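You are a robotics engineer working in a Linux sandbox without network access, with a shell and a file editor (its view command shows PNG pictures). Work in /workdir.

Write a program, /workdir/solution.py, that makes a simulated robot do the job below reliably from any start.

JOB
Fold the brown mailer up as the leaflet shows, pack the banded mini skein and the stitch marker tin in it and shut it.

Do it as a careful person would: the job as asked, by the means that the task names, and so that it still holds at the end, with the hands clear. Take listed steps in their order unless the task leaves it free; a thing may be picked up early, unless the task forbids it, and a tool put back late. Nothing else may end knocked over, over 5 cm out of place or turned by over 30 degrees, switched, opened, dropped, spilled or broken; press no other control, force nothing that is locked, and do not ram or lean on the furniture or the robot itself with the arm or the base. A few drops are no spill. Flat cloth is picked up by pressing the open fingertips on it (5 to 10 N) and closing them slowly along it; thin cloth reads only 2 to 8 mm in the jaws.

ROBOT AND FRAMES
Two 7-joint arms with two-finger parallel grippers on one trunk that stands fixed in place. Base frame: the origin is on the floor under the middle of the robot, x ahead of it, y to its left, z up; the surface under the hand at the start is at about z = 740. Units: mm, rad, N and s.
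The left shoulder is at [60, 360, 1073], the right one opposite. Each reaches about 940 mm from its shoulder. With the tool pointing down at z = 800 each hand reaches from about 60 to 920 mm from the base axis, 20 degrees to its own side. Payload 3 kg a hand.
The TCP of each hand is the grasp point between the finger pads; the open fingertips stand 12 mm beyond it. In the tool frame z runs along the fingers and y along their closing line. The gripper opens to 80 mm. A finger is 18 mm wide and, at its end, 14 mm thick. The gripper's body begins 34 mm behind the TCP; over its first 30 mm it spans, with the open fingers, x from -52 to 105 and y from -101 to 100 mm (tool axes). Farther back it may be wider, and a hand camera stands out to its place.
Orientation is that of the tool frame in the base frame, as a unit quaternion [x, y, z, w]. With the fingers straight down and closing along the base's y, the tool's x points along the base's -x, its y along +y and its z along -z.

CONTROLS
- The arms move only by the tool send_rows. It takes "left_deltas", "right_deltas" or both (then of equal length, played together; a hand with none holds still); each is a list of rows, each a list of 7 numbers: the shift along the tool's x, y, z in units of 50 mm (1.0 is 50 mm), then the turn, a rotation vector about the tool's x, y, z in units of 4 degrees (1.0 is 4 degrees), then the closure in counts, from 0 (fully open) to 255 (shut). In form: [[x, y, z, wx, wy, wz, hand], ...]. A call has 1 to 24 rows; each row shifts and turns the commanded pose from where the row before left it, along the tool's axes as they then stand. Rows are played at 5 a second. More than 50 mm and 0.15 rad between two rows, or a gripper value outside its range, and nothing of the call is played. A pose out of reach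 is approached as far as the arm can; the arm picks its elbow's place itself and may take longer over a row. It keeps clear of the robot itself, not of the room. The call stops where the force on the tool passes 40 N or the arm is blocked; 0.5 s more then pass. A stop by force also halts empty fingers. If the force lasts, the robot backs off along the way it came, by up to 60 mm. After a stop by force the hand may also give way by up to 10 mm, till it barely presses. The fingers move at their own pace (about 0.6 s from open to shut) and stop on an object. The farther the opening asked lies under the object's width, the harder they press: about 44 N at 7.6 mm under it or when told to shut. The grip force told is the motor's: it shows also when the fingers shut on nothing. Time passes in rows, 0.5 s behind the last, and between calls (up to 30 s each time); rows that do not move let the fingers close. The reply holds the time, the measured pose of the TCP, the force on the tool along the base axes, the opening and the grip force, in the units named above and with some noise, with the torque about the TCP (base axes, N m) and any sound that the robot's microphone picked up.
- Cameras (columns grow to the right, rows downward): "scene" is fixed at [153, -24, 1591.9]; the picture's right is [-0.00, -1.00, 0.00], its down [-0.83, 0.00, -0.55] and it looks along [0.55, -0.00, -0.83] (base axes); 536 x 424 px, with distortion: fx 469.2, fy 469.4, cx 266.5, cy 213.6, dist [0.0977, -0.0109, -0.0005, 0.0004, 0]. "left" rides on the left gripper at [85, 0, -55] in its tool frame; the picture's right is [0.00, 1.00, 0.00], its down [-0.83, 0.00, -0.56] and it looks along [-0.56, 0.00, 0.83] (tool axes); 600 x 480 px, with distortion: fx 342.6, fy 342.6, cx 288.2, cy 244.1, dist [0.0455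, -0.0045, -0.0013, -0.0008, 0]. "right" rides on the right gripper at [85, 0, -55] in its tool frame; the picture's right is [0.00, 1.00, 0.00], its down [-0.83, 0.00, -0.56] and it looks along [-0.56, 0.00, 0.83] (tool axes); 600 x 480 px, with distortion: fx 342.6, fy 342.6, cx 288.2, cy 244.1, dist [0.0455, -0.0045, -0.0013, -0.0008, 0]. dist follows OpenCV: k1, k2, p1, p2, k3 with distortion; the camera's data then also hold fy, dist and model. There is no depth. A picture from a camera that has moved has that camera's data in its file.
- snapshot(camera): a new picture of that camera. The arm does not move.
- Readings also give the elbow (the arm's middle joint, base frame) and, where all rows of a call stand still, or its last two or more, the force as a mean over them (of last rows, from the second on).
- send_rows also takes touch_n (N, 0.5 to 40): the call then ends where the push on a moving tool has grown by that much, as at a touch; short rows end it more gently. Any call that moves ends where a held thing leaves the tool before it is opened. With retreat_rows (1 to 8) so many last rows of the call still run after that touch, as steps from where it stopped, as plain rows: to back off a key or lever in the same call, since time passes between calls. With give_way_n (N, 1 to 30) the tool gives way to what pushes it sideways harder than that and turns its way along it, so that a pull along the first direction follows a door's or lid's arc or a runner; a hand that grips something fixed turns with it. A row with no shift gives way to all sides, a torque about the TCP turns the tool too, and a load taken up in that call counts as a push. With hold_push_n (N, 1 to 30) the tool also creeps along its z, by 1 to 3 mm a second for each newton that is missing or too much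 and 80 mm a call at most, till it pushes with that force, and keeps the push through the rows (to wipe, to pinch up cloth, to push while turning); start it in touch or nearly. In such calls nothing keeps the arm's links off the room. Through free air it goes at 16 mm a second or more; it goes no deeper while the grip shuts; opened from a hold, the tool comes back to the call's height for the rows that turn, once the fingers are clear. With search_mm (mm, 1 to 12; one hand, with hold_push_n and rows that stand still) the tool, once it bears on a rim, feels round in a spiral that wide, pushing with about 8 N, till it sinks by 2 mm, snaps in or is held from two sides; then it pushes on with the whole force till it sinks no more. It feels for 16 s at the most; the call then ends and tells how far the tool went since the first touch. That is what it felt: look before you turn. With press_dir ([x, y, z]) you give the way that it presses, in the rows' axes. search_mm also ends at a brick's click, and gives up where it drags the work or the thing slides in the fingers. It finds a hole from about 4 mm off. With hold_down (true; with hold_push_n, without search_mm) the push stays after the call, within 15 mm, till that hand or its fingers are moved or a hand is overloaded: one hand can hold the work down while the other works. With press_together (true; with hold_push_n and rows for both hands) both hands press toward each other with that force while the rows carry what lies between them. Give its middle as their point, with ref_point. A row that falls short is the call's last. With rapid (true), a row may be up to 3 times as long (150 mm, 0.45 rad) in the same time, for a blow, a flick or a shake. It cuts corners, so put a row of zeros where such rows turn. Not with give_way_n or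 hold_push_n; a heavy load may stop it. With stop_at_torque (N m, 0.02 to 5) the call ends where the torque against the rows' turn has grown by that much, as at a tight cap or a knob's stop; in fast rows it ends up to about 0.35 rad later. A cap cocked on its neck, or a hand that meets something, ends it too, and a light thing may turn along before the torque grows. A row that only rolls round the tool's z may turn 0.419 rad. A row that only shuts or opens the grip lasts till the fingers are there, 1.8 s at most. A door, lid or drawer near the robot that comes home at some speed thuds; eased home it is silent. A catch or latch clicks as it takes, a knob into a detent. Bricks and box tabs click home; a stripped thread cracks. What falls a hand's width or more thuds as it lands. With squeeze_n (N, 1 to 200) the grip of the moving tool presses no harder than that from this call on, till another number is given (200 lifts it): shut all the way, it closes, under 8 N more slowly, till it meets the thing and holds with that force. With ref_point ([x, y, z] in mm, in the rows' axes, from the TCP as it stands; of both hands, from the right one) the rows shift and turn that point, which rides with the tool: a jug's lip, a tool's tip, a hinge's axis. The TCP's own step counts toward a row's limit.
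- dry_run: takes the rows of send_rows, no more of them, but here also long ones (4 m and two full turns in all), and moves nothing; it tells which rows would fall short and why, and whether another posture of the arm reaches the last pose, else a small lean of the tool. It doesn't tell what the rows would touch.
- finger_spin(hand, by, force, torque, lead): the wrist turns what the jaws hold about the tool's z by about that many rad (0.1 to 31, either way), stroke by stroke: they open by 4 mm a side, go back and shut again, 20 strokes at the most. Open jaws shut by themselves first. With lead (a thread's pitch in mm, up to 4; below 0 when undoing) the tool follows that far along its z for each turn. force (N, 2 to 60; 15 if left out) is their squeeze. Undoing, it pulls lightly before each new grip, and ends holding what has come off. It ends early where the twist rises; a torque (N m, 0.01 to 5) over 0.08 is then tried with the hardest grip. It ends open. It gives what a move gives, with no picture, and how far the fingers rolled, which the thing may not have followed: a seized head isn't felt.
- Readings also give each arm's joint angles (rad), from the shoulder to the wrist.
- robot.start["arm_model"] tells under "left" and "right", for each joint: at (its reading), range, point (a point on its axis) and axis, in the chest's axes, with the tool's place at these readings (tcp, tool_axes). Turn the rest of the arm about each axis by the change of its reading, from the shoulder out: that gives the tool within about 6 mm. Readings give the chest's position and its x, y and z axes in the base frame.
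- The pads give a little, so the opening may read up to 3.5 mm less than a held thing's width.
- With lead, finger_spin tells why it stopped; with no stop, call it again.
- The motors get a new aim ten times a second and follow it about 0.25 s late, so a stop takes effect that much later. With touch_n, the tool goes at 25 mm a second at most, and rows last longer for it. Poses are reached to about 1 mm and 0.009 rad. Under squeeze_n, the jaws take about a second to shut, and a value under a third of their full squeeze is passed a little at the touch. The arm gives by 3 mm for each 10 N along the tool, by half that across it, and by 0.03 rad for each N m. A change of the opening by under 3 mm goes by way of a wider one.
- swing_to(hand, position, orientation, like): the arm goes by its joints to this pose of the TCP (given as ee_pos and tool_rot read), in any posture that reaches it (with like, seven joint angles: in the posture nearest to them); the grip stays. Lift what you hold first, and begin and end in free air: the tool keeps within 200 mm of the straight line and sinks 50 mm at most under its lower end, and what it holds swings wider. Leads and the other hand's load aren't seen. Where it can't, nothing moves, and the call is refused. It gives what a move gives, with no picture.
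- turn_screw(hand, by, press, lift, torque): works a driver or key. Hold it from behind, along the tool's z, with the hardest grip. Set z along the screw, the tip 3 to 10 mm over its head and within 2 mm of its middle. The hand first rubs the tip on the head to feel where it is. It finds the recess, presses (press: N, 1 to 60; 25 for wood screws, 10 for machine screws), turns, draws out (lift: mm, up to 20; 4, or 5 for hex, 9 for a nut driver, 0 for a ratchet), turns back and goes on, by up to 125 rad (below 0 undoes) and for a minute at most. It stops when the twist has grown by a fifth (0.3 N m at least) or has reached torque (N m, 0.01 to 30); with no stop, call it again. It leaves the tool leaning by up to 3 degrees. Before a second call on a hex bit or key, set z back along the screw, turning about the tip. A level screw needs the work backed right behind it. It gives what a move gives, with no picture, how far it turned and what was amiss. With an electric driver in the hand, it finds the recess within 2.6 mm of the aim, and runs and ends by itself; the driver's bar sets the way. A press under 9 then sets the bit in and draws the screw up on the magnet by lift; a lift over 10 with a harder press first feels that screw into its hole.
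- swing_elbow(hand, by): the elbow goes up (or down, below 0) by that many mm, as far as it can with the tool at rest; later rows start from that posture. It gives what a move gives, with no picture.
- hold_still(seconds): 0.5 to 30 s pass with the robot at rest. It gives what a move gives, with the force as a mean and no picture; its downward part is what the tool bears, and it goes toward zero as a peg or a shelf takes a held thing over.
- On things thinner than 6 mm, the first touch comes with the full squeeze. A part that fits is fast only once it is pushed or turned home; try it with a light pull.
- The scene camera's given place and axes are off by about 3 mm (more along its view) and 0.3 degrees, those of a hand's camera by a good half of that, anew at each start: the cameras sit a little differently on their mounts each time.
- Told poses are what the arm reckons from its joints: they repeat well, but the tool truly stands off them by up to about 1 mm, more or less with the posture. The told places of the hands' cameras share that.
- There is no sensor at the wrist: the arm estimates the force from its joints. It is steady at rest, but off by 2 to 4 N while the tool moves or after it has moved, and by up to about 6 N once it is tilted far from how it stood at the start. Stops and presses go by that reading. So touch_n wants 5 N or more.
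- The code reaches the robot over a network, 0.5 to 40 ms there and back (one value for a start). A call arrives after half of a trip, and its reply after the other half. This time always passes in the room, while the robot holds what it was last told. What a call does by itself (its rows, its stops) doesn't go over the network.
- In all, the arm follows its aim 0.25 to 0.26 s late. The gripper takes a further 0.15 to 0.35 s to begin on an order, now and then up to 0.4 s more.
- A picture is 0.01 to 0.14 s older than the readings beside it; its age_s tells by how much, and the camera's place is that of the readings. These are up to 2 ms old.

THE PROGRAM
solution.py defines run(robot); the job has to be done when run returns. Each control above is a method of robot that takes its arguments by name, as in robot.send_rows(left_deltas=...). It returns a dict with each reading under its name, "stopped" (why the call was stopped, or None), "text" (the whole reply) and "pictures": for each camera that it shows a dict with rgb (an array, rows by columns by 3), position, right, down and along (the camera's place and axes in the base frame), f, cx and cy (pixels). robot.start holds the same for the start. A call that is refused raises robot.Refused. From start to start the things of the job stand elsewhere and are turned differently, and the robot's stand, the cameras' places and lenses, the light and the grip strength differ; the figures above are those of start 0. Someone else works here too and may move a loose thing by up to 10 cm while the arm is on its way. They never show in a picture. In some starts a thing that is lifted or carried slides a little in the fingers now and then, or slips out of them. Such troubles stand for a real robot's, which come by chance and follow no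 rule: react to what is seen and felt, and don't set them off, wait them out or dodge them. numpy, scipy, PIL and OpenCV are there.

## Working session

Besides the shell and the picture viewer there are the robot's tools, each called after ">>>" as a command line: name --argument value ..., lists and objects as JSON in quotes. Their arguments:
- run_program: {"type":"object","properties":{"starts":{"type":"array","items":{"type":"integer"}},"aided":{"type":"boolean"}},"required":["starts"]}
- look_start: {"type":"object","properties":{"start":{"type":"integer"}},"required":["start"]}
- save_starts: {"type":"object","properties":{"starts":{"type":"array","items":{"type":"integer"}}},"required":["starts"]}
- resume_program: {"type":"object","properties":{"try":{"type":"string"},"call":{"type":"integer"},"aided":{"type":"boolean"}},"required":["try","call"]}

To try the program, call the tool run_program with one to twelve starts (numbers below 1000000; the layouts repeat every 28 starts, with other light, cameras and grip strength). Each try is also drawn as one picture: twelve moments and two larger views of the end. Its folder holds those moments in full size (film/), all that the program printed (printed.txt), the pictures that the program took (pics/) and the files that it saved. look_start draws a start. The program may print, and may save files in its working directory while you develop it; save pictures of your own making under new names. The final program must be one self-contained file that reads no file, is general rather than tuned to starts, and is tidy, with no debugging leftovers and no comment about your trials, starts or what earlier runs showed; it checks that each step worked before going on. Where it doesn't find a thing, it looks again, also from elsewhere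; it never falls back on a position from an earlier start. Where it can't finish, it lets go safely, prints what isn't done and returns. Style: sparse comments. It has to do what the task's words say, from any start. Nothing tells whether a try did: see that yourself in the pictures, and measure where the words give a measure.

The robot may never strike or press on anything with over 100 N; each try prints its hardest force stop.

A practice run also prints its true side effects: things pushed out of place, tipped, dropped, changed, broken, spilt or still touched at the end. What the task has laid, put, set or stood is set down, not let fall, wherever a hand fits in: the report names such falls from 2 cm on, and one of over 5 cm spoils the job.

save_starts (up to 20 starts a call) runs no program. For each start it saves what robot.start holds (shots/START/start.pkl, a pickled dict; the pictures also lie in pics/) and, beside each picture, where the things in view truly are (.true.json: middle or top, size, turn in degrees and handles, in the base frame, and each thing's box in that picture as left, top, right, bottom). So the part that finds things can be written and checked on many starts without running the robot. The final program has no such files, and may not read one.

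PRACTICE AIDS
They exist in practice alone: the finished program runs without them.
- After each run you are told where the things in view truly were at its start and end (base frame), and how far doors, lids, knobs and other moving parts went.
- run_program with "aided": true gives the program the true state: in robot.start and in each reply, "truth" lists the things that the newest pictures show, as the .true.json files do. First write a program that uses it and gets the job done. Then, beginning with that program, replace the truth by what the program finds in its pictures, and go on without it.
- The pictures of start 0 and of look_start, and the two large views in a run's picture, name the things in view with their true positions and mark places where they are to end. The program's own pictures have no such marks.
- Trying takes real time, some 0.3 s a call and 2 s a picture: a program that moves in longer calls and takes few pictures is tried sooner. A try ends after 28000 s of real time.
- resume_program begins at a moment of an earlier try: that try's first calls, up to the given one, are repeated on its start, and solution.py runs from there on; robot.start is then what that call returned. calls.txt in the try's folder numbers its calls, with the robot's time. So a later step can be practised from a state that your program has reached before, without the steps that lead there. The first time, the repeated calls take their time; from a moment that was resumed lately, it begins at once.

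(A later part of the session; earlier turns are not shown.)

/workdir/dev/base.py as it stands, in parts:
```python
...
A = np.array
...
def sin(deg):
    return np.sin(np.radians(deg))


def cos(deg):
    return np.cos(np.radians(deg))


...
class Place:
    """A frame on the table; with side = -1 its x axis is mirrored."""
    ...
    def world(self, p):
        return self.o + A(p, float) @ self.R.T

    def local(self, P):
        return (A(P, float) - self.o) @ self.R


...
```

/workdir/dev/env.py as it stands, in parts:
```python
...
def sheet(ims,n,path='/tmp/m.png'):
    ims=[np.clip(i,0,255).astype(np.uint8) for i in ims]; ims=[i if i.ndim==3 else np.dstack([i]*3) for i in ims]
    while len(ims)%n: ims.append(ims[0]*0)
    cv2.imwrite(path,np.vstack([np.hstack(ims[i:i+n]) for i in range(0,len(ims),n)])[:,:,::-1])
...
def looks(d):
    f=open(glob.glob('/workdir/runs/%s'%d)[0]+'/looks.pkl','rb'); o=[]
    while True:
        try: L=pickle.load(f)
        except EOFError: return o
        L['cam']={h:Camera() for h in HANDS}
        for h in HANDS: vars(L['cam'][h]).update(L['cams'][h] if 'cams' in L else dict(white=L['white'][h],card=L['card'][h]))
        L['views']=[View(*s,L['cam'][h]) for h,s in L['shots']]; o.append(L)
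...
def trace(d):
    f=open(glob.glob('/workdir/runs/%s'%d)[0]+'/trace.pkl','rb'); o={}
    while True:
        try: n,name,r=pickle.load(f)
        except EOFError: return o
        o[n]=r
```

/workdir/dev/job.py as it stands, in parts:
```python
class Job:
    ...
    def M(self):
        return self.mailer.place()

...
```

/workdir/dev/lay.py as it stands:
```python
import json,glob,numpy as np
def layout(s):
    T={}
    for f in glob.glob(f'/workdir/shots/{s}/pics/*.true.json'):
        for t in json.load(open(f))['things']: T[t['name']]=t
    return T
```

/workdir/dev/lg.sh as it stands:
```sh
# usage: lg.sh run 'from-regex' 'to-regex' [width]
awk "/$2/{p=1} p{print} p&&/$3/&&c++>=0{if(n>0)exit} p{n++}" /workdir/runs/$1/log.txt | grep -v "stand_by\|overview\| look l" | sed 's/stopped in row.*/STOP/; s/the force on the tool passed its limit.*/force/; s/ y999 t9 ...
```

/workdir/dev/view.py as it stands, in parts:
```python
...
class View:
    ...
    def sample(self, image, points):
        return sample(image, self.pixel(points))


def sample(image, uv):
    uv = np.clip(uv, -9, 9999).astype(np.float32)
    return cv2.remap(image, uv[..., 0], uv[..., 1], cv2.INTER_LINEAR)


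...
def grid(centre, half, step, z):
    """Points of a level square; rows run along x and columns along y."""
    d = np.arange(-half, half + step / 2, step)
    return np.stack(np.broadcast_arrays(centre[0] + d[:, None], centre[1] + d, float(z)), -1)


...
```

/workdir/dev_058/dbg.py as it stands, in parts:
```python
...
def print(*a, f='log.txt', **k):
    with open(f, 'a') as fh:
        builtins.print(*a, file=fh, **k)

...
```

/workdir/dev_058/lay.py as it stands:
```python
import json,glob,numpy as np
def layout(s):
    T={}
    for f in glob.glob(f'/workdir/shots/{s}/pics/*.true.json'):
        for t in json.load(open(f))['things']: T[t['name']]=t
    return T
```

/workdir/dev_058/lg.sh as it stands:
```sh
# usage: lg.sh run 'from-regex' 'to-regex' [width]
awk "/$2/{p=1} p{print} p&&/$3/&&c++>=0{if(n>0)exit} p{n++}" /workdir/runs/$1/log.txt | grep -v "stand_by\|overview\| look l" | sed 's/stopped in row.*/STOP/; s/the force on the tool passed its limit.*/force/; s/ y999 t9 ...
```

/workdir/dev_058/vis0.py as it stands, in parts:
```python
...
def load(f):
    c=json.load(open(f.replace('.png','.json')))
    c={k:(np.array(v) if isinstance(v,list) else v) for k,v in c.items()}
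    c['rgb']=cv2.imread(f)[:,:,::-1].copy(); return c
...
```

```bash
cd /workdir/dev; cat dbg.py e5.py env.py
```

```text
import builtins, traceback, pickle
np.set_printoptions(precision=1, suppress=True, linewidth=200)
SHORT = {'front wall': 'F', 'back wall': 'B', 'lid': 'lid', 'tuck flap': 'tuck', 'left front ear': 'lfe', 'left back ear': 'lbe', 'right front ear': 'rfe', 'right back ear': 'rbe', 'left outer wall': 'lo', 'left wall top': 'lt', 'left inner wall': 'li', 'right outer wall': 'ro', 'right wall top': 'rt', 'right inner wall': 'ri', 'left lid wing': 'lw', 'right lid wing': 'rw'}
TRUE = {}
FLIP = [1]

def print(*a, f='log.txt', **k):
    with open(f, 'a') as fh:
        builtins.print(*a, file=fh, **k)

def angles(T, old={}):
    s = ''
    for k, v in SHORT.items():
        t = T.get('brown mailer ' + k)
        if t and abs(t['now'] - old.get(v, 0)) > 1.5:
            old[v] = t['now']; s += '%s=%.0f ' % (v, t['now'])
    for k, v in (('brown mailer', 'M'), ('banded mini skein', 'S'), ('stitch marker tin', 'T')):
        m = T.get(k)
        if m and np.abs(A([*m['centre'], m.get('yaw', 999), m.get('tilt', 99)]) - old.get(v, 0)).max() > 1.5:
            old[v] = [*m['centre'], m.get('yaw', 999), m.get('tilt', 99)]; s += '|%s %d %d %d y%d t%d' % (v, *old[v])
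    return s

def true_place(r=None, k='brown mailer'):
    m = TRUE[k]
    return Place([m['centre'][0], m['centre'][1] * FLIP[0], 740], m['yaw'] if FLIP[0] > 0 else wrap(180 - m['yaw']))

def true_state():
    M = true_place()
    s = dict(x=M.o[0], y=M.o[1], z=740., yaw=M.yaw)
    for k in SHORT:
        if 'brown mailer ' + k in TRUE:
            n = k.replace(' wall', '').replace(' flap', '').replace('lid wing', 'wing')
            if FLIP[0] < 0 and n.split()[0] in HANDS: n = OTHER[n.split()[0]] + n[n.index(' '):]
            s[n] = TRUE['brown mailer ' + k]['now']
    return s

class Spy:
    def __init__(self, robot, n=0):
        self._r = robot; self.start = robot.start; self.Refused = robot.Refused; self.n = n; self.M = None
        TRUE.update({t['name']: t for t in robot.start.get('truth', [])})
    def __getattr__(self, name):
        def call(**k):
            r = getattr(self._r, name)(**k)
            if name == 'dry_run': return r
            self.n += 1
            T = {t['name']: t for t in r.get('truth', [])}; TRUE.update({k: {**TRUE.get(k, {}), **t} for k, t in T.items()})
            st = [f for f in traceback.extract_stack()[:-1] if f.name not in ('play', 'move', 'shift', 'jaws', 'wait', 'leave', 'travel', '<lambda>', 'both', 'pinch')][-1]
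            M = Place([*TRUE['brown mailer']['centre'][:2], 740], TRUE['brown mailer']['yaw']) if 'brown mailer' in TRUE else self.M() if self.M else Place([0, 0, 740], 0)
            s = ''
            for h in HANDS:
                if h + '_deltas' in k:
                    p = A(r[h + '_ee_pos']) + Rot.from_quat(r[h + '_tool_rot']).as_matrix()[:, 2] * TIP
                    F = A(r[h + '_wrist_force']) @ M.R
                    s += ' %s(%.0f %.0f %.1f)%sw%.1f' % (h[0], *M.local(p), 'F(%.0f %.0f %.0f)' % tuple(F) if np.linalg.norm(F) > 6 else '', r[h + '_width'])
            odd = [l[:130] for l in r['text'].split('\n') if not l.startswith(('left_', 'right_', 'chest', 'time', 'left joints', 'right joints', 'stops so')) and name not in ('snapshot', 'swing_to')]
            odd = ['touch' if 'as much as' in l else l for l in odd]
            s += ' ' + angles(T) + ' ' + ' '.join(odd)
            if s.strip(): print('%d %.0fs %s%s' % (self.n, r.get('time', 0), st.name if name != 'snapshot' else 'pic', s))
            with open('trace.pkl', 'ab') as fh:
                pickle.dump((self.n, name, {a: b for a, b in r.items() if a != 'pictures'}), fh)
            return r
        return call

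import time, zlib, base64
SHOTS = []
_snap = Arms.snapshot
def _snapshot(self, h):
    s = _snap(self, h); SHOTS.append((h, s)); return s
Arms.snapshot = _snapshot

def dump(job, kind, before, **k):
    with open('looks.pkl', 'ab') as fh:
        pickle.dump(dict(kind=kind, shots=list(SHOTS), cams={h: dict(vars(c)) for h, c in job.cameras.items()}, before=before and before.state, true=true_state() if TRUE else None,
                         things={n: TRUE.get(n) for n in ('banded mini skein', 'stitch marker tin')}, flip=FLIP[0], **k), fh)
    del SHOTS[:]

Plain = Job
class Job(Plain):
    first = -1
    def views(self, *hands, **k):
        FLIP[0] = self.mirror
        if SHOTS: dump(self, 'other', self.mailer)
        return Plain.views(self, *hands, **k)
    def look(self, aim=(), **k):
        old = self.mailer
        try: Plain.look(self, aim, **k)
        finally:
            dump(self, 'look', old, expected=dict(aim))
            m = self.mailer
            if TRUE:
                T = m.but(true_state())
                print('LOOK', getattr(old, 'scores', ''), ' '.join('%.1f' % wrap(m[k] - T[k]) for k in ('x', 'y', 'yaw')), ' '.join('%s %.0f(%.0f)' % (k, m[k], T[k]) for k in PANELS if abs(m[k] - T[k]) > (12 if 'ear' in k else 4.5)))
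            else: print('LOOK', getattr(old, 'scores', ''), ' '.join('%s %.0f' % (k, m[k]) for k in ['x', 'y', 'yaw', *aim]))
    def steps(self):
        for i, s in enumerate(Plain.steps(self)):
            if i < self.first: continue
            if i > LAST: return
            print('STEP', i, s[0], 'after call', SPY.n)
            t, pl = self.plan.table, lambda P: (P.o, P.yaw)
            pickle.dump(dict(i=i, cams={h: dict(vars(c)) for h, c in self.cameras.items()}, mirror=self.mirror, let_in=self.let_in, mailer=self.mailer.state, things={k: pl(v) for k, v in self.things.items()}, work=pl(self.plan.work),
                 edges=t.edges, distance=np.int16(np.clip(t.distance, -99, 99)), bare=np.int16(np.clip(t.bare, -99, 99))), open('state%d.pkl' % i, 'wb'))
            yield s
    def bring(self):
        if not STATE:
            Plain.bring(self)
            return print('CAL', [(c.mount * [1, 1, 1, 1e3, 1e3, 1e3]) for c in self.cameras.values()], TRUE and ['%.1f' % wrap(self.mailer[k] - true_state()[k]) for k in ('x', 'y', 'yaw')])
        s = pickle.loads(zlib.decompress(base64.b64decode(STATE)))
        for h in HANDS: vars(self.cameras[h]).update(s['cams'][h])
        for k in ('mirror', 'let_in'): setattr(self, k, s[k])
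        self.first, self.mailer, self.things = s['i'], Mailer(**s['mailer']), {k: Place(*v) for k, v in s['things'].items()}
        if self.mirror < 0: self.a = Arms(Mirrored(self.a.robot, self.a.last))
        self.plan = p = Plan.__new__(Plan); p.table = t = Table.__new__(Table); p.work = Place(*s['work'])
        t.points, t.edges, t.distance, t.bare = grid((650, 0), 800, 4, TABLE), s['edges'], np.float32(s['distance']), np.float32(s['bare'])
        self.look()

_run = run
def run(robot):
    global SPY
    SPY = Spy(robot)
    try: _run(SPY)
    except Exception: print(traceback.format_exc())
    builtins.print(''.join(l[:150].rstrip() + '\n' for l in open('log.txt') if l.startswith(('Hitch', 'Not done', 'The mailer', 'Traceback'))))
import sys,pickle,glob,time; sys.path.insert(0,'/workdir/dev')
import os
for f in ('base','view','model','fold','lid','scene','plan','pack'):
    if os.path.exists('/workdir/dev/%s.py'%f): exec(open('/workdir/dev/%s.py'%f).read())
np.set_printoptions(precision=1,suppress=True,linewidth=200)
from lay import layout
def survey(d):
    pics=pickle.load(open(d+'/survey.pkl','rb'))
    for i,(h,r) in enumerate(pics):
        if 'left_ee_pos' in r: continue
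        for k,y in zip(HANDS,(380,-130)):
            p,R,_=Place([0,0,740],0).at([640 if i<2 else 400,y,380],down(180,-18))
            r.update({k+'_ee_pos':p,k+'_tool_rot':Rot.from_matrix(R).as_quat(),k+'_width':80,k+'_elbow':[150,-360*SIDE[k],1390]})
    white={h:colour_cast([r['pictures'][h]['rgb'] for k,r in pics if k==h]) for h in HANDS}
    return [View(r['pictures'][h],r,white[h]) for h,r in pics]
def sheet(ims,n,path='/tmp/m.png'):
    ims=[np.clip(i,0,255).astype(np.uint8) for i in ims]; ims=[i if i.ndim==3 else np.dstack([i]*3) for i in ims]
    while len(ims)%n: ims.append(ims[0]*0)
    cv2.imwrite(path,np.vstack([np.hstack(ims[i:i+n]) for i in range(0,len(ims),n)])[:,:,::-1])
def flipviews(V):
    for v in V: v.eye=v.eye*[1,-1,1]; v.P=v.P*[1,-1,1]
def draw_plan(T,P,th,label):
    im=T.rgb.copy(); im[np.abs(T.distance)<5]=(255,0,0); im[(P.free>0)&(P.free<5)]=(255,255,0)
    for W,c in ((P.flat,(0,0,255)),):
        m=Mailer(x=W.o[0],y=W.o[1],z=TABLE,yaw=W.yaw).mask(T.pixel,im.shape); cv2.drawContours(im,cv2.findContours(m,0,1)[0],-1,c,1)
    cv2.polylines(im,[np.int32(T.pixel(P.work.world(RIMS['base'][0])))],True,(0,255,0),1)
    for n,X in th.items():
        for p in T.pixel(X.world(BODY[n])): cv2.circle(im,tuple(map(int,p)),WIDTH[n]//8,(0,255,255),2)
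    im=im[::-1,::-1][80:-75,20:-45].copy()
    cv2.putText(im,label,(5,20),0,.7,(255,255,0),2); return im
def looks(d):
    f=open(glob.glob('/workdir/runs/%s'%d)[0]+'/looks.pkl','rb'); o=[]
    while True:
        try: L=pickle.load(f)
        except EOFError: return o
        L['cam']={h:Camera() for h in HANDS}
        for h in HANDS: vars(L['cam'][h]).update(L['cams'][h] if 'cams' in L else dict(white=L['white'][h],card=L['card'][h]))
        L['views']=[View(*s,L['cam'][h]) for h,s in L['shots']]; o.append(L)
def overlay(v,m,c=(0,255,0),im=None):
    im=v.rgb.copy() if im is None else im
    cv2.drawContours(im,cv2.findContours(m.mask(v.pixel,im.shape),cv2.RETR_LIST,1)[0],-1,c,1); return im
def trace(d):
    f=open(glob.glob('/workdir/runs/%s'%d)[0]+'/trace.pkl','rb'); o={}
    while True:
        try: n,name,r=pickle.load(f)
        except EOFError: return o
        o[n]=r
```

```bash
cd /workdir; sh dev/lg.sh 062_start18 'STEP 5' 'NONE' 130 | head -120
```

```text
STEP 5 locking the sides after call 162
163 hold_front l(-45 -53 37.3)w35.7 
164 hold_front l(-44 -53 37.5)w2.7 
165 hold_front l(-45 -54 37.5)w2.7 |M 500 -150 742 y-98 t0 
166 raise_side r(222 -5 11.0)w50.2 B=64 
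167 scoop r(163 -5 53.0)w50.2 rt=13 ri=55 
168 scoop r(181 -5 48.6)w14.4 rt=10 ri=57 
169 scoop r(181 -5 49.0)w2.7 ri=63 
170 raise_side r(155 -6 98.1)w2.7 ro=41 rt=4 ri=37 
171 raise_side r(96 -6 123.0)F(4 -1 5)w2.7 rbe=89 ro=88 rt=-4 ri=6 
173 raise_side r(135 -5 112.5)w2.7 rbe=82 ro=59 rt=1 ri=24 
174 raise_side r(135 -5 112.8)w49.4 ro=49 
175 raise_side r(135 -4 146.7)w49.4 ro=46 
176 roll_side r(209 -6 86.8)w49.4 
177 roll_side r(133 -6 82.7)w49.4 ro=78 rt=6 ri=39 
178 roll_side r(117 -6 78.1)w49.8 rbe=87 ro=85 rt=9 ri=49 
179 roll_side r(103 -8 71.0)F(7 -3 4)w49.0 rbe=90 ro=90 rt=19 ri=55 |M 501 -148 741 y-97 t0 
180 roll_side r(74 -7 64.8)w49.4 rfe=93 rt=32 ri=62 
181 roll_side l(-45 -53 37.7)w29.6 
182 roll_side l(-174 -27 125.3)w79.8 rfe=91 
183 roll_side l(-116 112 118.0)w79.8 rt=30 ri=64 
184 roll_side l(-118 23 117.6)w79.8 B=86 lw=2 
185 roll_side r(76 -7 31.7)w42.2 rfe=90 ro=87 ri=113 |M 499 -149 741 y-96 t0 
186 roll_side r(81 -8 29.5)w31.2 ro=89 rt=27 ri=125 |M 499 -151 741 y-96 t0 
187 roll_side r(89 -9 29.0)w10.6 rt=52 |M 501 -152 742 y-97 t0 
188 roll_side r(90 -9 29.0)w8.7 rt=58 ri=122 lw=4 
189 roll_side r(90 -9 29.0)w9.9 
190 roll_side r(90 -8 23.6)F(4 -5 29)w11.8 rt=91 ri=90 |M 501 -150 742 y-96 t1 heard: click, click
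191 roll_side r(90 -8 23.8)w10.6 lw=2 STOP
192 roll_side r(88 -8 38.5)w10.6 |M 500 -152 751 y-97 t3 
193 roll_side r(91 -9 38.6)w29.6 rt=89 |M 500 -149 741 y-96 t0 
194 roll_side r(89 -9 109.9)w29.6 lid=1 
195 roll_side r(198 -67 120.1)w29.6 
196 roll_side l(-250 -10 100.2)w79.8 
LOOK [(0, 97), (-96, 97), (-106, 97)] 1.0 1.0 0.1 
STEP 6 locking the sides after call 201
202 hold_front r(44 -53 37.8)w36.5 
203 hold_front r(44 -54 38.2)w2.7 
204 hold_front r(44 -54 38.0)w2.7 |M 499 -150 742 y-98 t0 
205 raise_side l(-221 -5 12.2)w49.8 
206 scoop l(-163 -6 53.6)w50.2 lt=14 li=55 
207 scoop l(-181 -6 48.8)w14.4 lt=11 li=58 
208 scoop l(-180 -6 49.0)w2.7 li=63 
209 raise_side l(-155 -5 98.3)w2.7 lo=41 lt=4 li=37 
210 raise_side l(-96 -7 123.5)F(-3 3 4)w2.7 lbe=89 lo=88 lt=-4 li=6 
212 raise_side l(-135 -7 113.1)w2.7 lbe=84 lo=59 lt=1 li=25 
213 raise_side l(-134 -5 112.2)w49.8 lbe=83 lo=49 
214 raise_side l(-134 -5 147.0)w49.8 lo=46 
215 roll_side l(-209 -5 86.1)w49.8 
216 roll_side l(-132 -5 83.2)w49.8 lbe=87 lo=77 lt=7 li=43 
217 roll_side l(-115 -6 78.4)w50.2 lo=84 lt=10 li=52 
218 roll_side l(-101 -6 70.7)F(-6 1 4)w49.4 lbe=91 lo=90 lt=21 li=58 
219 roll_side l(-72 -7 64.7)w49.8 lt=32 li=62 
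220 roll_side r(44 -54 38.1)w29.6 
221 roll_side r(173 -30 125.0)w79.8 li=64 
222 roll_side l(-84 -7 31.1)w43.3 lfe=90 lt=21 li=134 |M 500 -159 796 y-98 t29 
223 roll_side l(-83 -7 28.9)w42.9 |M 501 -152 793 y-98 t28 
224 roll_side l(-83 -7 28.4)w42.9 |M 502 -144 792 y-98 t28 
225 roll_side l(-83 -8 28.2)w42.9 
226 roll_side l(-83 -7 28.4)w43.3 
227 roll_side l(-83 -8 21.2)F(-4 -2 30)w43.3 lt=26 li=128 |M 505 -146 786 y-98 t29 
228 roll_side l(-83 -7 21.3)F(1 6 10)w43.3 lt=23 li=131 
229 roll_side l(-83 -8 21.4)F(0 3 12)w42.9 
230 roll_side l(-83 -8 21.3)F(-0 3 11)w43.3 
231 roll_side l(-83 -8 21.1)F(-3 1 29)w43.3 lt=27 li=128 
232 roll_side l(-83 -7 21.4)F(1 5 11)w43.3 lt=25 li=130 
233 roll_side l(-83 -7 21.4)F(1 5 11)w42.9 
234 roll_side l(-83 -8 21.4)F(-0 4 11)w42.9 
235 roll_side l(-83 -8 21.2)F(-1 1 29)w42.9 lt=27 li=128 
236 roll_side l(-83 -7 21.5)F(2 6 10)w42.9 lt=25 
237 roll_side l(-82 -7 21.6)F(2 4 10)w42.6 li=130 
238 roll_side l(-83 -8 21.4)F(-1 4 12)w42.9 
239 roll_side l(-83 -8 21.0)F(-4 -1 31)w42.9 lt=27 li=128 
240 roll_side l(-83 -8 21.4)F(1 6 11)w42.9 lt=24 li=131 
241 roll_side l(-82 -7 21.5)F(-0 4 11)w42.6 
242 roll_side l(-83 -8 21.5)F(-0 3 13)w42.9 
243 roll_side l(-83 -8 20.8)F(-4 2 29)w42.9 lt=28 li=128 
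244 roll_side l(-83 -8 21.2)F(1 7 11)w42.9 lt=24 li=131 
Hitch: the tabs did not click
245 let_go l(-95 -8 22.4)F(-1 3 6)w66.9 |M 505 -157 784 y-98 t27 
246 let_go r(168 -36 125.0)w79.8 
247 let_go l(-94 -10 273.8)w66.9 li=78 |M 504 -156 741 y-98 t0 
249 let_go r(226 -35 283.2)w79.8 lbe=83 lo=51 lt=14 
LOOK [(0, 83), (-665, 88), (75, 96)] 1.5 0.5 0.4 left top 45(14) left inner 46(78)
255 hold_front r(44 -52 37.9)w35.7 
256 hold_front r(44 -53 37.8)w2.7 
257 hold_front r(43 -54 37.8)w2.7 |M 500 -151 742 y-98 t0 
258 roll_side l(-210 -6 85.6)w49.8 
259 roll_side l(-133 -6 82.1)w49.8 
260 roll_side l(-117 -6 77.5)w49.8 lo=57 li=84 
261 roll_side l(-101 -6 69.0)w49.8 lbe=85 lo=64 lt=16 li=91 
262 roll_side l(-74 -6 64.2)w50.2 lbe=89 lo=86 li=85 
263 roll_side r(30 -55 37.8)w29.6 lbe=87 lo=74 li=92 |M 499 -165 741 y-98 t0 
264 roll_side r(155 -31 124.9)w79.8 lo=69 li=96 |M 498 -169 741 y-98 t0 
265 roll_side l(-82 -6 59.5)w61.6 B=91 lbe=102 lo=77 li=101 STOP
Hitch: STOP
266 let_go l(-87 -6 58.8)w79.8 lbe=88 lo=62 li=79 |M 499 -174 741 y-98 t0 
267 let_go r(150 -32 124.9)w79.8 
268 let_go l(-96 -8 277.8)w79.8 |M 499 -176 741 y-98 t0 
269 let_go r(205 -33 283.7)w79.8 lo=51 lt=14 
LOOK [(0, 84), (62, 97), (66, 97)] 1.4 1.0 -0.4 left top 25(14) left inner 67(78)
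275 hold_front r(43 -53 38.6)w36.5 
276 hold_front r(43 -54 38.7)w2.7 
277 hold_front r(43 -54 38.6)w2.7 |M 500 -152 742 y-98 t0 
278 roll_side l(-210 -6 85.5)w49.8 
279 roll_side l(-133 -6 81.8)w49.8 
280 roll_side l(-118 -6 76.8)w49.8 lo=57 li=84 
281 roll_side l(-101 -7 69.4)w49.8 lo=65 li=91 
282 roll_side l(-75 -6 64.1)w49.8 lo=86 li=85 
283 roll_side r(34 -54 38.6)w29.6 lo=78 li=90 |M 499 -161 741 y-98 t0 
284 roll_side r(153 -34 125.3)w80.2 lo=68 lt=16 li=95 |M 498 -171 741 y-97 t0 
285 roll_side l(-100 -5 63.9)w57.8 lfe=94 li=101 |M 498 -181 741 y-98 t0 STOP
Hitch: STOP
286 let_go l(-98 -9 62.8)w79.8 lfe=92 li=98 |M 501 -177 741 y-99 t0 
287 let_go r(149 -33 125.2)w80.2 
288 let_go l(-107 -9 276.8)w79.8 li=79 
290 let_go r(206 -32 284.2)w80.2 lo=51 lt=14 
LOOK [(0, 86), (76, 97), (-9, 97)] 0.6 1.1 0.4 left top 31(14) left inner 61(79)
297 hold_front r(44 -53 38.0)w36.1 
298 hold_front r(44 -53 37.9)w2.7 
```

```bash
cd /workdir; ls runs/062_start18 runs/062_start18/film; grep -n "^22[0-4] " runs/062_start18/calls.txt | cut -c1-200; for r in runs/06[12]_* runs/059_*; do echo $r $(grep -A9 "roll_side" $r/log.txt | grep -A3 "roll_side.*173\|roll_side.*174" | head -0); awk '/STEP 6/{p=1} /STEP 7/{p=0} p' $r/log.txt | grep "roll_side" | sed -n 5,12p | grep "(-\?[78][0-9] -[0-9]* 3[0-9]\.[0-9])" | head -1 | cut -c1-120; done
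```

```text
runs/062_start18:
calls.txt
film
film.png
log.txt
looks.pkl
pics
printed.txt
solution.py
state0.pkl
state1.pkl
state2.pkl
state3.pkl
state4.pkl
state5.pkl
state6.pkl
trace.pkl

runs/062_start18/film:
00_0s.png
01_21s.png
02_47s.png
03_85s.png
04_111s.png
05_141s.png
06_188s.png
07_237s.png
08_299s.png
09_419s.png
10_522s.png
11_614s.png
220:220 436.5 s send_rows
221:221 439.0 s send_rows
222:222 441.3 s send_rows
223:223 442.4 s send_rows
224:224 443.6 s send_rows
runs/061_start11
239 474s roll_side l(-76 -7 31.4)w41.7 lo=87 lt=40 li=104  
runs/061_start12
221 442s roll_side l(-77 -7 31.3)w41.9 lbe=89 lo=87 lt=36 li=107  
runs/061_start4
245 476s roll_side r(76 -7 31.4)w42.1 rfe=92 rbe=89 ro=88 rt=77 ri=66  
runs/061_start5
238 467s roll_side l(-76 -6 31.2)w42.5 lfe=89 lbe=89 lo=87 lt=35 li=108  
runs/062_start13
247 508s roll_side l(-73 -8 31.1)w42.2 lt=95 li=44 |M 502 -149 741 y-98 t0 
runs/062_start15
222 434s roll_side l(-74 -7 32.0)w42.2 lt=96 li=43  
runs/062_start16
242 473s roll_side l(-75 -8 31.7)w40.0 lt=26 li=116 |M 502 -151 741 y-98 t0 
runs/062_start17
223 448s roll_side l(-76 -6 31.5)w41.8 lo=87 li=108  
runs/062_start18
222 441s roll_side l(-84 -7 31.1)w43.3 lfe=90 lt=21 li=134 |M 500 -159 796 y-98 t29 
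runs/062_start19
252 491s roll_side l(-77 -6 32.2)w42.0 lo=87 lt=36 li=107 |M 499 -152 741 y-98 t0 
runs/062_start20
239 476s roll_side l(-75 -7 31.4)w42.4 lfe=89 lo=87 lt=28 li=115  
runs/062_start21
228 449s roll_side r(76 -6 32.2)w41.9 rbe=89 ro=87 rt=36 ri=107  
runs/059_start10
223 437s roll_side r(74 -8 31.5)w42.0 rfe=89 rt=98 ri=42 |M 501 169 741 y-81 t0 
runs/059_start14
218 442s roll_side l(-77 -7 31.7)w41.8 lo=87 li=112  
runs/059_start3
216 429s roll_side l(-73 -6 31.5)w42.2 lt=86 li=53 |M 501 -148 741 y-98 t0 
runs/059_start9
246 502s roll_side l(-74 -7 31.9)w55.9 lt=98  
```

```bash
cd /workdir; for s in 13 15 17; do sh dev/lg.sh 062_start$s 'STEP 11' 'NONE' 150; done
```

```text
STEP 11 shutting the lid after call 368
369 tuck_in l(-13 -39 178.3)w0.0 r(25 42 93.6)w75.8 
370 tuck_in l(-12 -46 102.2)F(-2 -5 3)w0.0 r(26 31 87.1)w75.8 lid=49 tuck=109 |M 494 -150 741 y-99 t0|T 486 -108 752 y61 t0 
371 tuck_in l(-13 -56 71.7)w0.0 r(24 24 78.5)w75.8 lid=68 tuck=104 |M 494 -152 741 y-100 t0|T 486 -108 752 y59 t0 
372 tuck_in l(-144 -109 149.1)w0.0 |S 493 -178 755 
373 tuck_in r(22 24 64.4)w75.8 lid=91 tuck=88 rw=89 |M 490 -152 741 y-101 t0|S 478 -181 773|T 483 -108 752 y59 t0 
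375 tuck_in r(18 87 136.0)w75.8 lid=88 |S 480 -179 770 
LOOK [(0, 100), (-791, 86), (-121, 100)] -0.1 -0.2 -0.1 lid 94(88) right wing 95(89)
The mailer is folded, packed and shut.
STEP 11 shutting the lid after call 357
358 tuck_in l(-14 -38 178.8)w0.0 r(27 42 92.3)w75.6 
359 tuck_in l(-14 -44 103.5)w0.0 r(25 32 86.4)w75.6 lid=50 tuck=110 |M 500 -151 741 y-100 t0 
360 tuck_in l(-13 -56 72.2)w0.0 r(24 25 77.9)w76.0 lid=68 tuck=103 |T 484 -192 752 y-153 t0 
361 tuck_in l(-146 -105 149.1)w0.0 
362 tuck_in r(23 26 64.0)w75.6 lid=92 tuck=88 lw=89 |M 494 -152 741 y-101 t0|S 511 -126 768|T 478 -192 752 y-153 t0 
364 tuck_in r(21 90 135.2)w75.6 lid=90 |S 510 -127 763 
LOOK [(0, 100), (-1142, 82), (-128, 100)] 0.6 -1.6 -0.0 
The mailer is folded, packed and shut.
STEP 11 shutting the lid after call 348
349 tuck_in l(-15 -40 178.0)w0.0 r(26 41 91.9)w75.5 
350 tuck_in l(-15 -46 102.9)w0.0 r(25 31 86.5)w75.8 lid=49 tuck=110 |M 504 -157 741 y-98 t0|S 518 -133 755 
351 tuck_in l(-14 -57 72.4)w0.0 r(22 24 78.1)w75.5 lid=67 tuck=104 |M 504 -158 741 y-100 t0|T 481 -196 752 y74 t0 
352 tuck_in l(-146 -108 149.2)w0.0 
353 tuck_in r(22 23 62.9)w75.5 lid=92 tuck=87 lw=89 |M 499 -158 741 y-100 t0|S 509 -136 761|T 476 -197 752 y73 t0 
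355 tuck_in r(19 88 135.3)w75.5 
LOOK [(0, 100), (-1144, 82), (-123, 100)] 0.7 -0.4 0.3 
The mailer is folded, packed and shut.
```

```bash
cd /workdir; for r in runs/059_* runs/06[12]_*; do echo $r; python3 - $r <<'P'
import sys,pickle,numpy as np
f=open(sys.argv[1]+'/trace.pkl','rb'); T={}
while True:
    try: n,name,r=pickle.load(f)
    except EOFError: break
    for t in r.get('truth',[]): T[t['name']]={**T.get(t['name'],{}),**t}
m=T['brown mailer']; y=np.radians(m['yaw']); R=np.array([[np.cos(y),-np.sin(y),0],[np.sin(y),np.cos(y),0],[0,0,1]])
s='   '
for k in ('banded mini skein','stitch marker tin'):
    t=T[k]; s+=' %s %s y%d t%d'%(k[-5:],np.round((np.array(t['centre'])-[*m['centre'][:2],740])@R),(t.get('yaw',0)-m['yaw']+90)%180-90,t.get('tilt',-1))
print(s,[round(T['brown mailer '+k]['now'],1) for k in ('back wall','lid','tuck flap','front wall','left lid wing','right lid wing')])
P
done | paste - -
```

```text
runs/059_start10	    skein [30. 16. 27.] y59 t0 r tin [-41. -11.  12.] y35 t0 [87.4, 94.6, 84.5, 88.3, 91.0, 89.1]
runs/059_start14	    skein [-24.  14.  15.] y89 t0 r tin [ 39. -19.  12.] y-4 t0 [89.9, 9.2, 58.4, 89.9, 64.0, 90.0]
runs/059_start3	    skein [24. 36. 21.] y-80 t0 r tin [-44.  -5.  12.] y27 t0 [86.8, 94.8, 84.4, 89.6, 93.3, 89.1]
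runs/059_start9	    skein [-31.  13.  34.] y-72 t0 r tin [ 43. -11.  12.] y35 t0 [89.1, 91.9, 87.5, 89.3, 89.1, 93.2]
runs/061_start11	    skein [-27.  -5.  23.] y54 t0 r tin [ 43. -11.  12.] y0 t0 [88.6, 92.5, 86.9, 89.9, 89.1, 92.8]
runs/061_start12	    skein [25. 33. 15.] y59 t0 r tin [-41. -15.  12.] y82 t0 [89.9, 92.0, 87.6, 90.1, 90.8, 89.1]
runs/061_start4	    skein [28. 25. 15.] y72 t0 r tin [-43. -13.  12.] y0 t0 [89.5, 92.7, 86.7, 89.9, 92.5, 89.1]
runs/061_start5	    skein [-23.  28.  15.] y33 t0 r tin [43. -9. 12.] y41 t0 [89.6, 92.6, 87.0, 90.1, 91.9, 92.0]
runs/062_start13	    skein [27. -5. 29.] y-9 t0 r tin [-43. -15.  12.] y-20 t0 [89.2, 87.5, 87.9, 89.8, 92.5, 89.0]
runs/062_start15	    skein [-28.  12.  21.] y-8 t0 r tin [43. -9. 12.] y-52 t0 [89.1, 89.7, 87.4, 89.9, 89.0, 92.3]
runs/062_start16	    skein [-28.  30.  16.] y39 t0 r tin [ 42. -10.  12.] y52 t0 [89.5, 92.1, 87.4, 90.1, 91.5, 92.0]
runs/062_start17	    skein [-23.   6.  21.] y37 t0 r tin [ 42. -16.  12.] y-7 t0 [89.7, 92.3, 87.2, 89.9, 89.1, 90.3]
runs/062_start18	    skein [-459.   83.   12.] y-46 t0 r tin [114. 231.   9.] y23 t0 [90.8, 0.1, 16.1, 90.4, 1.3, 0.0]
runs/062_start19	    skein [-2. 15. 15.] y45 t0 r tin [ 41. -18.  12.] y22 t0 [88.8, 93.2, 86.2, 89.8, 93.3, 92.4]
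runs/062_start20	    skein [-27.  -1.  29.] y54 t0 r tin [ 42. -16.  12.] y21 t0 [89.7, 91.5, 88.0, 89.9, 89.1, 92.7]
runs/062_start21	    skein [ -53.  339. -728.] y84 t0 r tin [421. 340.   9.] y-35 t0 [84.9, 1.2, 15.8, 90.2, 0.0, 1.2]
```

```bash
cd /workdir/dev; cat > sk3.py <<'P'
from env import *
ims=[]
for d in sys.argv[1:]:
    Ls=[L for L in looks(d) if L['kind']=='look']
    i=[k for k,L in enumerate(Ls) if 'right wing' in L['expected']]
    if not i: continue
    L=Ls[i[0]-1]; t=L['true']; M=Place([t['x'],t['y'],740],t['yaw'])
    P=M.world(grid((0,0),110,1.,20))[45:-45] if 0 else M.world(grid((0,0),110,1.,20))
    a,b=[v.sample(v.rgb,P) for v in L['views'][-2:]]
    loc=M.local(P)
    im=np.where((loc[...,0]>0)[...,None],a,b)
    if im.max()<3: im=im*255
    im=np.ascontiguousarray(np.clip(im,0,255).astype(np.uint8))
    edge=(np.abs(np.maximum(np.abs(loc[...,0])-85,np.abs(loc[...,1])-52.5))<.6); im[edge]=(0,255,0)
    cv2.putText(im,d[-6:],(3,14),0,.5,(255,255,0),1); ims.append(im)
    print(d,[M.local(A(L['things'][n]['centre'])*[1,L['flip'],1]) for n in L['things']])
sheet(ims,5)
P
python3 sk3.py 059_start10 059_start3 059_start9 061_start11 061_start12 061_start4 061_start5 062_start13 062_start15 062_start16 062_start17 062_start19 062_start20
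```

```text
059_start10 [array([-26.7,  17.5,  15. ]), array([38.4, -7.7, 12. ])]
059_start3 [array([23.1, 29.5, 21. ]), array([-40.3,  -7.7,  12. ])]
059_start9 [array([-25.4,  12.4,  15. ]), array([40.1, -8.9, 12. ])]
061_start11 [array([-26. ,  19.6,  15. ]), array([ 39.9, -10.6,  12. ])]
061_start12 [array([26.1, 22.9, 21. ]), array([-39.2,  -8.5,  12. ])]
061_start4 [array([-26.1,  27.6,  15. ]), array([39.7, -9.6, 12. ])]
061_start5 [array([-21.1,  28.3,  15. ]), array([41.4, -7.3, 12. ])]
062_start13 [array([25.6, 11.7, 15. ]), array([-38.8, -11.5,  12. ])]
062_start15 [array([-25.3,  14.6,  15. ]), array([39.6, -8.6, 12. ])]
062_start16 [array([-27.5,  30.5,  15. ]), array([39.7, -9.6, 12. ])]
062_start17 [array([-27.1,  20.4,  15. ]), array([39.6, -8.6, 12. ])]
062_start19 [array([-0.7, 19.1, 15. ]), array([ 39. , -11.7,  12. ])]
062_start20 [array([-27.2,  21.4,  15. ]), array([39.7, -9.6, 12. ])]
```

View /tmp/m.png

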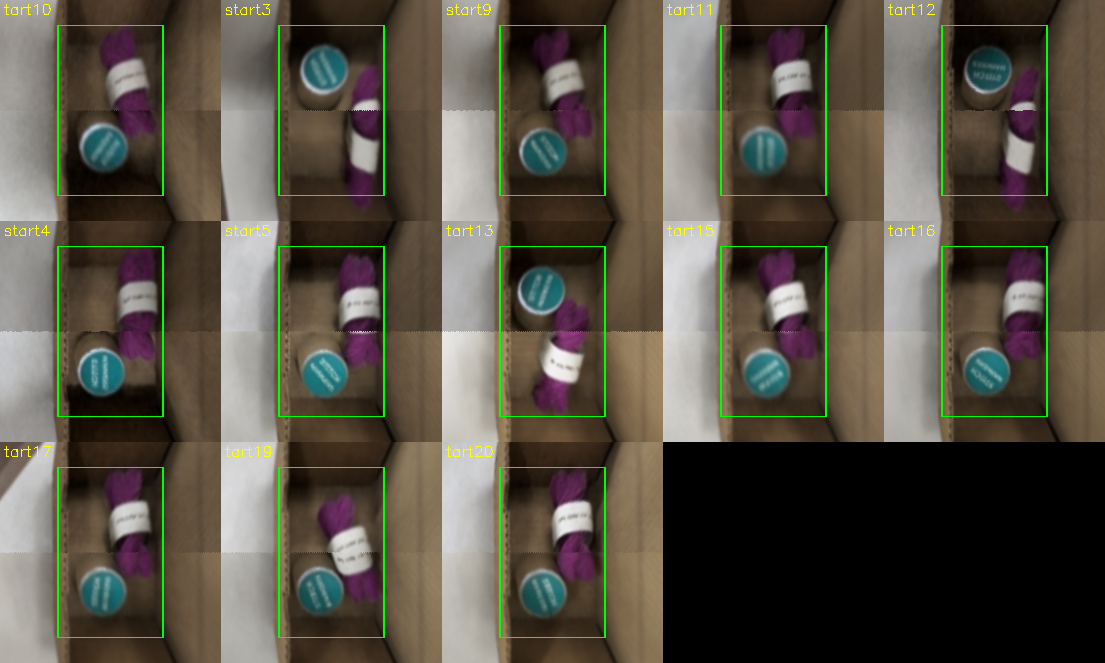

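```bash
cd /workdir; for r in 059_start9 061_start11 061_start5 062_start13 062_start15 062_start16 062_start17 062_start19 062_start20; do echo $r; sh dev/lg.sh $r 'STEP 7' 'STEP 8' 120 | grep -v LOOK | tail -7 | head -5; done | cut -c1-100 | head -60; cat dev/sk.py
```

```text
059_start9
273 set_down l(-46 13 70.8)w16.3 |S 515 -89 799 
274 set_down l(-46 13 70.6)w23.7 
275 set_down l(-46 13 70.6)w41.4 |S 522 -88 755 
276 set_down l(-46 14 95.3)w41.4 
277 pack l(-151 -102 250.8)w41.4 
061_start11
286 set_down l(-48 13 95.2)w16.0 
287 set_down l(-47 13 70.0)w16.0 |S 515 -129 795 
288 set_down l(-47 13 70.0)w21.4 
289 set_down l(-47 13 70.0)w41.4 |S 525 -130 755 
290 set_down l(-47 13 94.4)w41.4 
061_start5
287 set_down l(-46 14 95.8)w16.4 
288 set_down l(-46 14 71.4)w16.4 |S 518 -129 800 
289 set_down l(-46 14 70.7)w24.5 
290 set_down l(-46 14 70.7)w41.5 |S 535 -135 755 
291 set_down l(-45 13 95.6)w41.5 
062_start13
278 set_down l(46 14 95.0)w15.0 
279 set_down l(46 14 70.0)w15.0 |S 512 -167 791 
280 set_down l(46 14 70.0)w22.4 
281 set_down l(46 14 70.0)w40.8 |S 507 -177 755 
282 set_down l(46 14 94.4)w40.8 
062_start15
267 set_down l(-45 14 94.3)w16.4 
268 set_down l(-45 15 68.8)w16.4 |S 514 -132 791 
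269 set_down l(-45 15 68.9)w22.6 
270 set_down l(-45 15 68.9)w41.5 |S 521 -129 755 
271 set_down l(-45 15 93.8)w41.5 
062_start16
305 set_down l(-46 14 95.5)w13.3 
306 set_down l(-46 15 70.4)w13.3 |S 516 -135 798 
307 set_down l(-46 15 70.3)w23.8 |S 517 -134 794 
308 set_down l(-46 15 70.3)w40.7 |S 533 -130 755 
309 set_down l(-46 15 94.9)w40.7 
062_start17
259 set_down l(-48 14 94.7)w16.0 
260 set_down l(-48 15 69.9)w16.0 |S 514 -134 793 
261 set_down l(-48 14 69.8)w24.2 
262 set_down l(-48 14 69.8)w41.3 |S 526 -128 755 
263 set_down l(-48 14 94.4)w41.3 
062_start19
STEP 7 packing the skein after call 267
270 take r(-146 -42 61.3)w80.1 
Hitch: the skein is no longer there
272 let_go l(-565 -152 289.9)w80.1 
273 let_go r(-146 -40 61.2)w80.1 
062_start20
275 set_down l(-48 13 95.4)w16.4 
276 set_down l(-47 12 70.8)w16.4 |S 513 -130 792 
277 set_down l(-47 13 70.6)w22.4 
278 set_down l(-47 13 70.6)w41.2 |S 527 -128 755 
279 set_down l(-47 13 95.7)w41.2 
exec(open('/workdir/dev/env.py').read())
for d in sys.argv[1:]:
    T=trace(d); log=open('/workdir/runs/%s/log.txt'%d).read()
    a,b=[int(re.search(r'STEP %d .*call (\d+)'%i,log)[1]) for i in (7,8)]
    ns=[int(n) for n in re.findall(r'^(\d+) \d+s set_down',log,re.M) if a<int(n)<b][-4:]
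    tr={}; s=d
    for n in range(a-3,b):
        tr.update({t['name']:t for t in T[n].get('truth',[])})
        if n in ns[:3]:
            m=tr['brown mailer']; M=Place([*m['centre'][:2],740],m['yaw']); k=tr['banded mini skein']
            s+=' %s w%.0f'%(np.round(M.local(k['centre'])).astype(int),min(T[n][h+'_width'] for h in HANDS))
    print(s,{x:k[x] for x in k if x in('size',)})
```

```bash
cd /workdir; sh dev/lg.sh 062_start21 'STEP 7' 'NONE' 190 | head -50; cat dev/k5.py; cat dev/joints.py; sed -n 1,98p dev/kin.py | grep -n "def \|class "
```

```text
STEP 7 packing the skein after call 247
250 take l(-478 -65 121.3)w79.6 
252 take l(-482 -58 35.8)w48.5 
253 take l(-482 -57 6.2)w48.5 
254 take l(-482 -57 6.3)w16.2 |S 391 658 752 
255 take l(-482 -58 21.3)w16.2 |S 390 658 766 
256 pack l(-252 -38 163.6)w16.2 |S 422 392 888 
257 pack l(-252 -39 161.4)w16.2 
258 look r(188 -68 269.4)w79.8 |S 422 393 886 
LOOK [(0, 99), (-80, 99), (-119, 99)] 1.5 -0.1 0.8 
263 pack l(-47 14 94.7)w16.2 |S 506 198 820 
264 set_down l(-47 14 94.9)w16.2 
265 set_down l(-46 15 70.8)w16.2 |S 507 197 796 
266 set_down l(-46 15 70.7)w22.6 
267 set_down l(-46 15 70.7)w41.6 |S 522 203 755 
268 set_down l(-46 15 95.0)w41.6 
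269 pack l(-147 -93 245.3)w41.6 left hand out of reach, approached as far as the arm can: row 7 (row 7: joint 1, 7 at its end (1 is at the shoulder); short by 10.
Hitch: out of reach: row 7 (row 7: joint 1, 7 at its end (1 is at the shoulder); short by 10.0 mm and 0.0 rad)
270 let_go r(585 -165 290.1)w79.8 
271 let_go l(-147 -93 245.3)w65.7 
272 let_go l(-146 -94 246.4)w65.7 left hand out of reach, approached as far as the arm can: row 1 (row 1: joint 1, 7 at its end (1 is at the shoulder); short by 12.
273 let_go l(-145 -96 247.6)w65.7 left hand out of reach, approached as far as the arm can: row 1 (row 1: joint 1, 7 at its end (1 is at the shoulder); short by 13.
LOOK [(0, 96), (-80, 96), (-139, 96)] 2.0 0.3 0.3 
STEP 8 packing the tin after call 278
281 take l(-110 -63 270.8)w79.6 left hand out of reach, approached as far as the arm can: row 3 (row 3: joint 5, 6 at its end (1 is at the shoulder); short by 10.
Hitch: out of reach: row 3 (row 3: joint 5, 6 at its end (1 is at the shoulder); short by 10.0 mm and 0.052 rad)
282 let_go r(585 -165 290.1)w79.8 
283 let_go l(-110 -63 270.8)w79.6 
LOOK [(0, 97), (-80, 97), (-110, 97)] 1.8 0.0 0.4 tuck 11(16)
LOOK [(0, 99), (-80, 99), (-78, 99)] 1.4 0.3 0.5 
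302 take l(196 183 64.5)w79.6 
304 take l(192 180 39.4)w61.6 
305 take l(192 180 9.2)w61.6 
306 take l(192 180 9.3)w46.4 
307 take l(191 180 24.4)w46.4 |T 709 13 764 y104 t0 
308 pack l(-64 145 160.9)w46.4 |M 394 184 741 y-60 t0|S 403 220 755|T 487 312 901 y-115 t9 
309 pack l(-185 133 159.5)w46.4 |T 416 410 899 y-67 t12 
310 look r(213 -44 269.3)w79.8 
313 look r(255 32 293.9)w79.8 
LOOK [(0, 31), (-80, 31), (740, 97)] 1.2 0.2 0.4 
318 pack l(-59 90 105.2)w46.4 |M 356 41 741 y-59 t0|S 368 79 755|T 402 138 845 y-45 t13 STOP
Hitch: STOP
319 set_down l(56 283 151.1)w46.3 tuck=15 |M 365 63 741 y-84 t0|S 392 92 755|T 652 37 890 y140 t6 
320 set_down l(86 338 36.3)w46.3 |T 709 13 775 y101 t3 
321 set_down l(86 338 11.8)w46.3 |T 709 13 750 y101 t3 
322 set_down l(86 338 11.5)w46.9 
323 set_down l(85 338 10.4)w67.9 |T 709 12 749 y100 t0 
324 set_down l(85 338 35.4)w67.9 
326 let_go r(497 13 289.7)w79.8 
327 let_go l(85 338 35.5)w80.0 
import os; os.environ['OMP_NUM_THREADS']='1'
exec(open('/workdir/dev/env.py').read())
import kin
for x,y in ((500,-150),(480,-50),(530,-50),(480,-250),(530,-250)):
    M=Place([x,y,740],-98); r=kin.Fake(); a=Arms(r)
    a.travel({h: M.of(h).at([188,-68,270], down(-20, 15), 80) for h in HANDS})
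    for h in HANDS: a.settle(h)
    r.log=[]
    Closer(a).lower(M,-20); r.report('%d %d'%(x,y))
import sys,pickle,glob,numpy as np
np.set_printoptions(precision=2,suppress=True,linewidth=200)
d=glob.glob('/workdir/runs/%s*'%sys.argv[1])[0]
f=open(d+'/trace.pkl','rb')
while True:
    try: n,name,r=pickle.load(f)
    except EOFError: break
    if 'left_joint angles' in r: print(n,np.array(r['left_joint angles']),np.array(r['right_joint angles']),np.array(r['right_elbow']).round())
7:def rod(a,t):
10:def fk(h,q):
17:def jac(h,q):
20:def trace(run):
27:def ik(h,q,p,R,n=12,like=None):
46:def balls(h,q):
54:class Fake:
56:    def __init__(s):
59:    def reply(s,**k):
65:    def hold_still(s,seconds): s.t+=seconds; return s.reply()
66:    def swing_to(s,hand,position,orientation,like=None):
70:    def send_rows(s,**k):
88:    def report(s,name):
```

```bash
cd /workdir; python3 dev/joints.py 062_start21 | awk '$1>=247 && $1<=282' | grep -E "^(247|250|255|256|263|265|269|281) " | cut -c1-110; sed -n 27,45p dev/kin.py; sed -n 54,98p dev/kin.py; python3 -c "
import pickle
s=pickle.load(open('/workdir/shots/0/start.pkl','rb'))
print([j['range'] for j in s['arm_model']['left']['joints']] if 'joints' in s['arm_model']['left'] else s['arm_model']['left'].keys())"
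```

```text
250 [-0.31  0.04 -0.19  2.72  1.56 -0.04 -1.43] [-0.1  -0.5  -0.09  2.65 -0.05  0.99 -0.67] [ -19. -360. 1390.
255 [-0.03  0.46 -0.5   2.48  2.33  0.18 -2.1 ] [-0.1  -0.5  -0.09  2.65 -0.05  0.99 -0.67] [ -19. -360. 1390.
256 [ 2.04  1.05 -1.51  2.95  2.21  0.5  -3.14] [-0.1  -0.5  -0.09  2.65 -0.05  0.99 -0.67] [ -19. -360. 1390.
263 [ 1.88  1.02 -1.06  2.48  1.94  0.13 -2.56] [-0.09 -0.5  -0.09  2.65 -0.05  0.99 -0.67] [ -19. -360. 1390.
265 [ 1.87  1.1  -1.02  2.45  2.03  0.17 -2.57] [-0.09 -0.5  -0.09  2.65 -0.05  0.99 -0.67] [ -19. -360. 1390.
269 [ 2.86  0.48 -2.19  2.76  2.49 -0.38 -3.64] [-0.1  -0.5  -0.09  2.65 -0.05  0.99 -0.67] [ -19. -360. 1390.
281 [-0.9  -0.69  1.19  2.44 -2.86 -0.57  1.72] [-0.12 -0.5  -0.07  2.64 -0.04  1.   -0.68] [ -18. -356. 1390.
def ik(h,q,p,R,n=12,like=None):
    lo,hi=MODEL[h]['range'].T; q=q.copy()
    for i in range(n):
        p0,R0,J=jac(h,q)
        e=np.r_[(p-p0)/1000,Rot.from_matrix(R@R0.T).as_rotvec()]
        if like is None and np.abs(e).max()<2e-4: break
        free=np.ones(7,bool)
        for _ in range(3):
            Jf=J*free
            Ji=Jf.T@np.linalg.inv(Jf@Jf.T+1e-5*np.eye(6))
            d=Ji@e
            if like is not None and i<n-8: d+=(np.eye(7)-Ji@Jf)@((like-q)*free)*.3
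            d*=min(1,.3/max(np.abs(d).max(),1e-9))
            bad=((q+d>hi)|(q+d<lo))&free
            if not bad.any(): break
            free&=~bad
        q=np.clip(q+d,lo,hi)
    p0,R0,_,_=fk(h,q)
    return q,np.linalg.norm(p-p0),np.linalg.norm(Rot.from_matrix(R@R0.T).as_rotvec())
class Fake:
    Refused=RuntimeError
    def __init__(s):
        s.q={h:A(S[h+'_joint angles']) for h in MODEL}; s.cmd={h:fk(h,s.q[h])[:2] for h in MODEL}; s.t=0; s.log=[]
        s.start=s.reply()
    def reply(s,**k):
        r=dict(stopped=None,text='',time=s.t,heard='click',**k)
        for h in MODEL:
            p,R=s.cmd[h]
            r.update({h+'_ee_pos':p,h+'_tool_rot':Rot.from_matrix(R).as_quat(),h+'_width':3.,h+'_wrist_force':[0,0,0],h+'_joint angles':s.q[h]})
        return r
    def hold_still(s,seconds): s.t+=seconds; return s.reply()
    def swing_to(s,hand,position,orientation,like=None):
        R=Rot.from_quat(orientation).as_matrix(); like=A(like)
        s.q[hand],e,w=ik(hand,like,A(position),R,60,like); s.cmd[hand]=(A(position),R); s.t+=2
        return s.reply()
    def send_rows(s,**k):
        hs=[h for h in MODEL if h+'_deltas' in k]
        for rows in zip(*[k[h+'_deltas'] for h in hs]):
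            rec={}
            for h,row in zip(hs,rows):
                p,R=s.cmd[h]; q0=s.q[h]
                for f in (.5,1):
                    p1=p+R@A(row[:3])*50*f; R1=R@Rot.from_rotvec(np.radians(A(row[3:6])*4*f)).as_matrix()
                    s.q[h],e,w=ik(h,s.q[h],p1,R1)
                s.cmd[h]=(p1,R1); rec[h]=(s.q[h].copy(),e,w,np.abs(s.q[h]-q0).max())
            a,b=(balls(h,s.q[h]) for h in MODEL)
            rec['d']=(np.linalg.norm(a[:,None,:3]-b[None,:,:3],axis=2)-a[:,None,3]-b[None,:,3]).min()
            rec['balls']=np.vstack([a,b])
            s.log.append(rec); s.t+=.2
        s.t+=.55
        r=s.reply()
        if 'touch_n' in k: r['stopped']='as much as was asked'
        return r
    def report(s,name):
        o='%-12s %3ds d=%3d'%(name,s.t,min([r['d'] for r in s.log] or [999]))
        for h in MODEL:
            L=[r[h] for r in s.log if h in r]
            if L:
                Q=A([l[0] for l in L])
                o+=' |%s '%h[0]+' '.join('q%d %.1f..%.1f'%(i+1,Q[:,i].min(),Q[:,i].max()) for i in (2,3,4,5,6))+' v%.2f'%max(l[3] for l in L)
                e,w=max(l[1] for l in L),max(l[2] for l in L)
                if e>1 or w>.01: o+=' SHORT %.0f %.2f'%(e,w)
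        log,s.log=s.log,[]
        print(o); return log
dict_keys(['at', 'range', 'point', 'axis', 'slides', 'tcp', 'tool_axes'])
```

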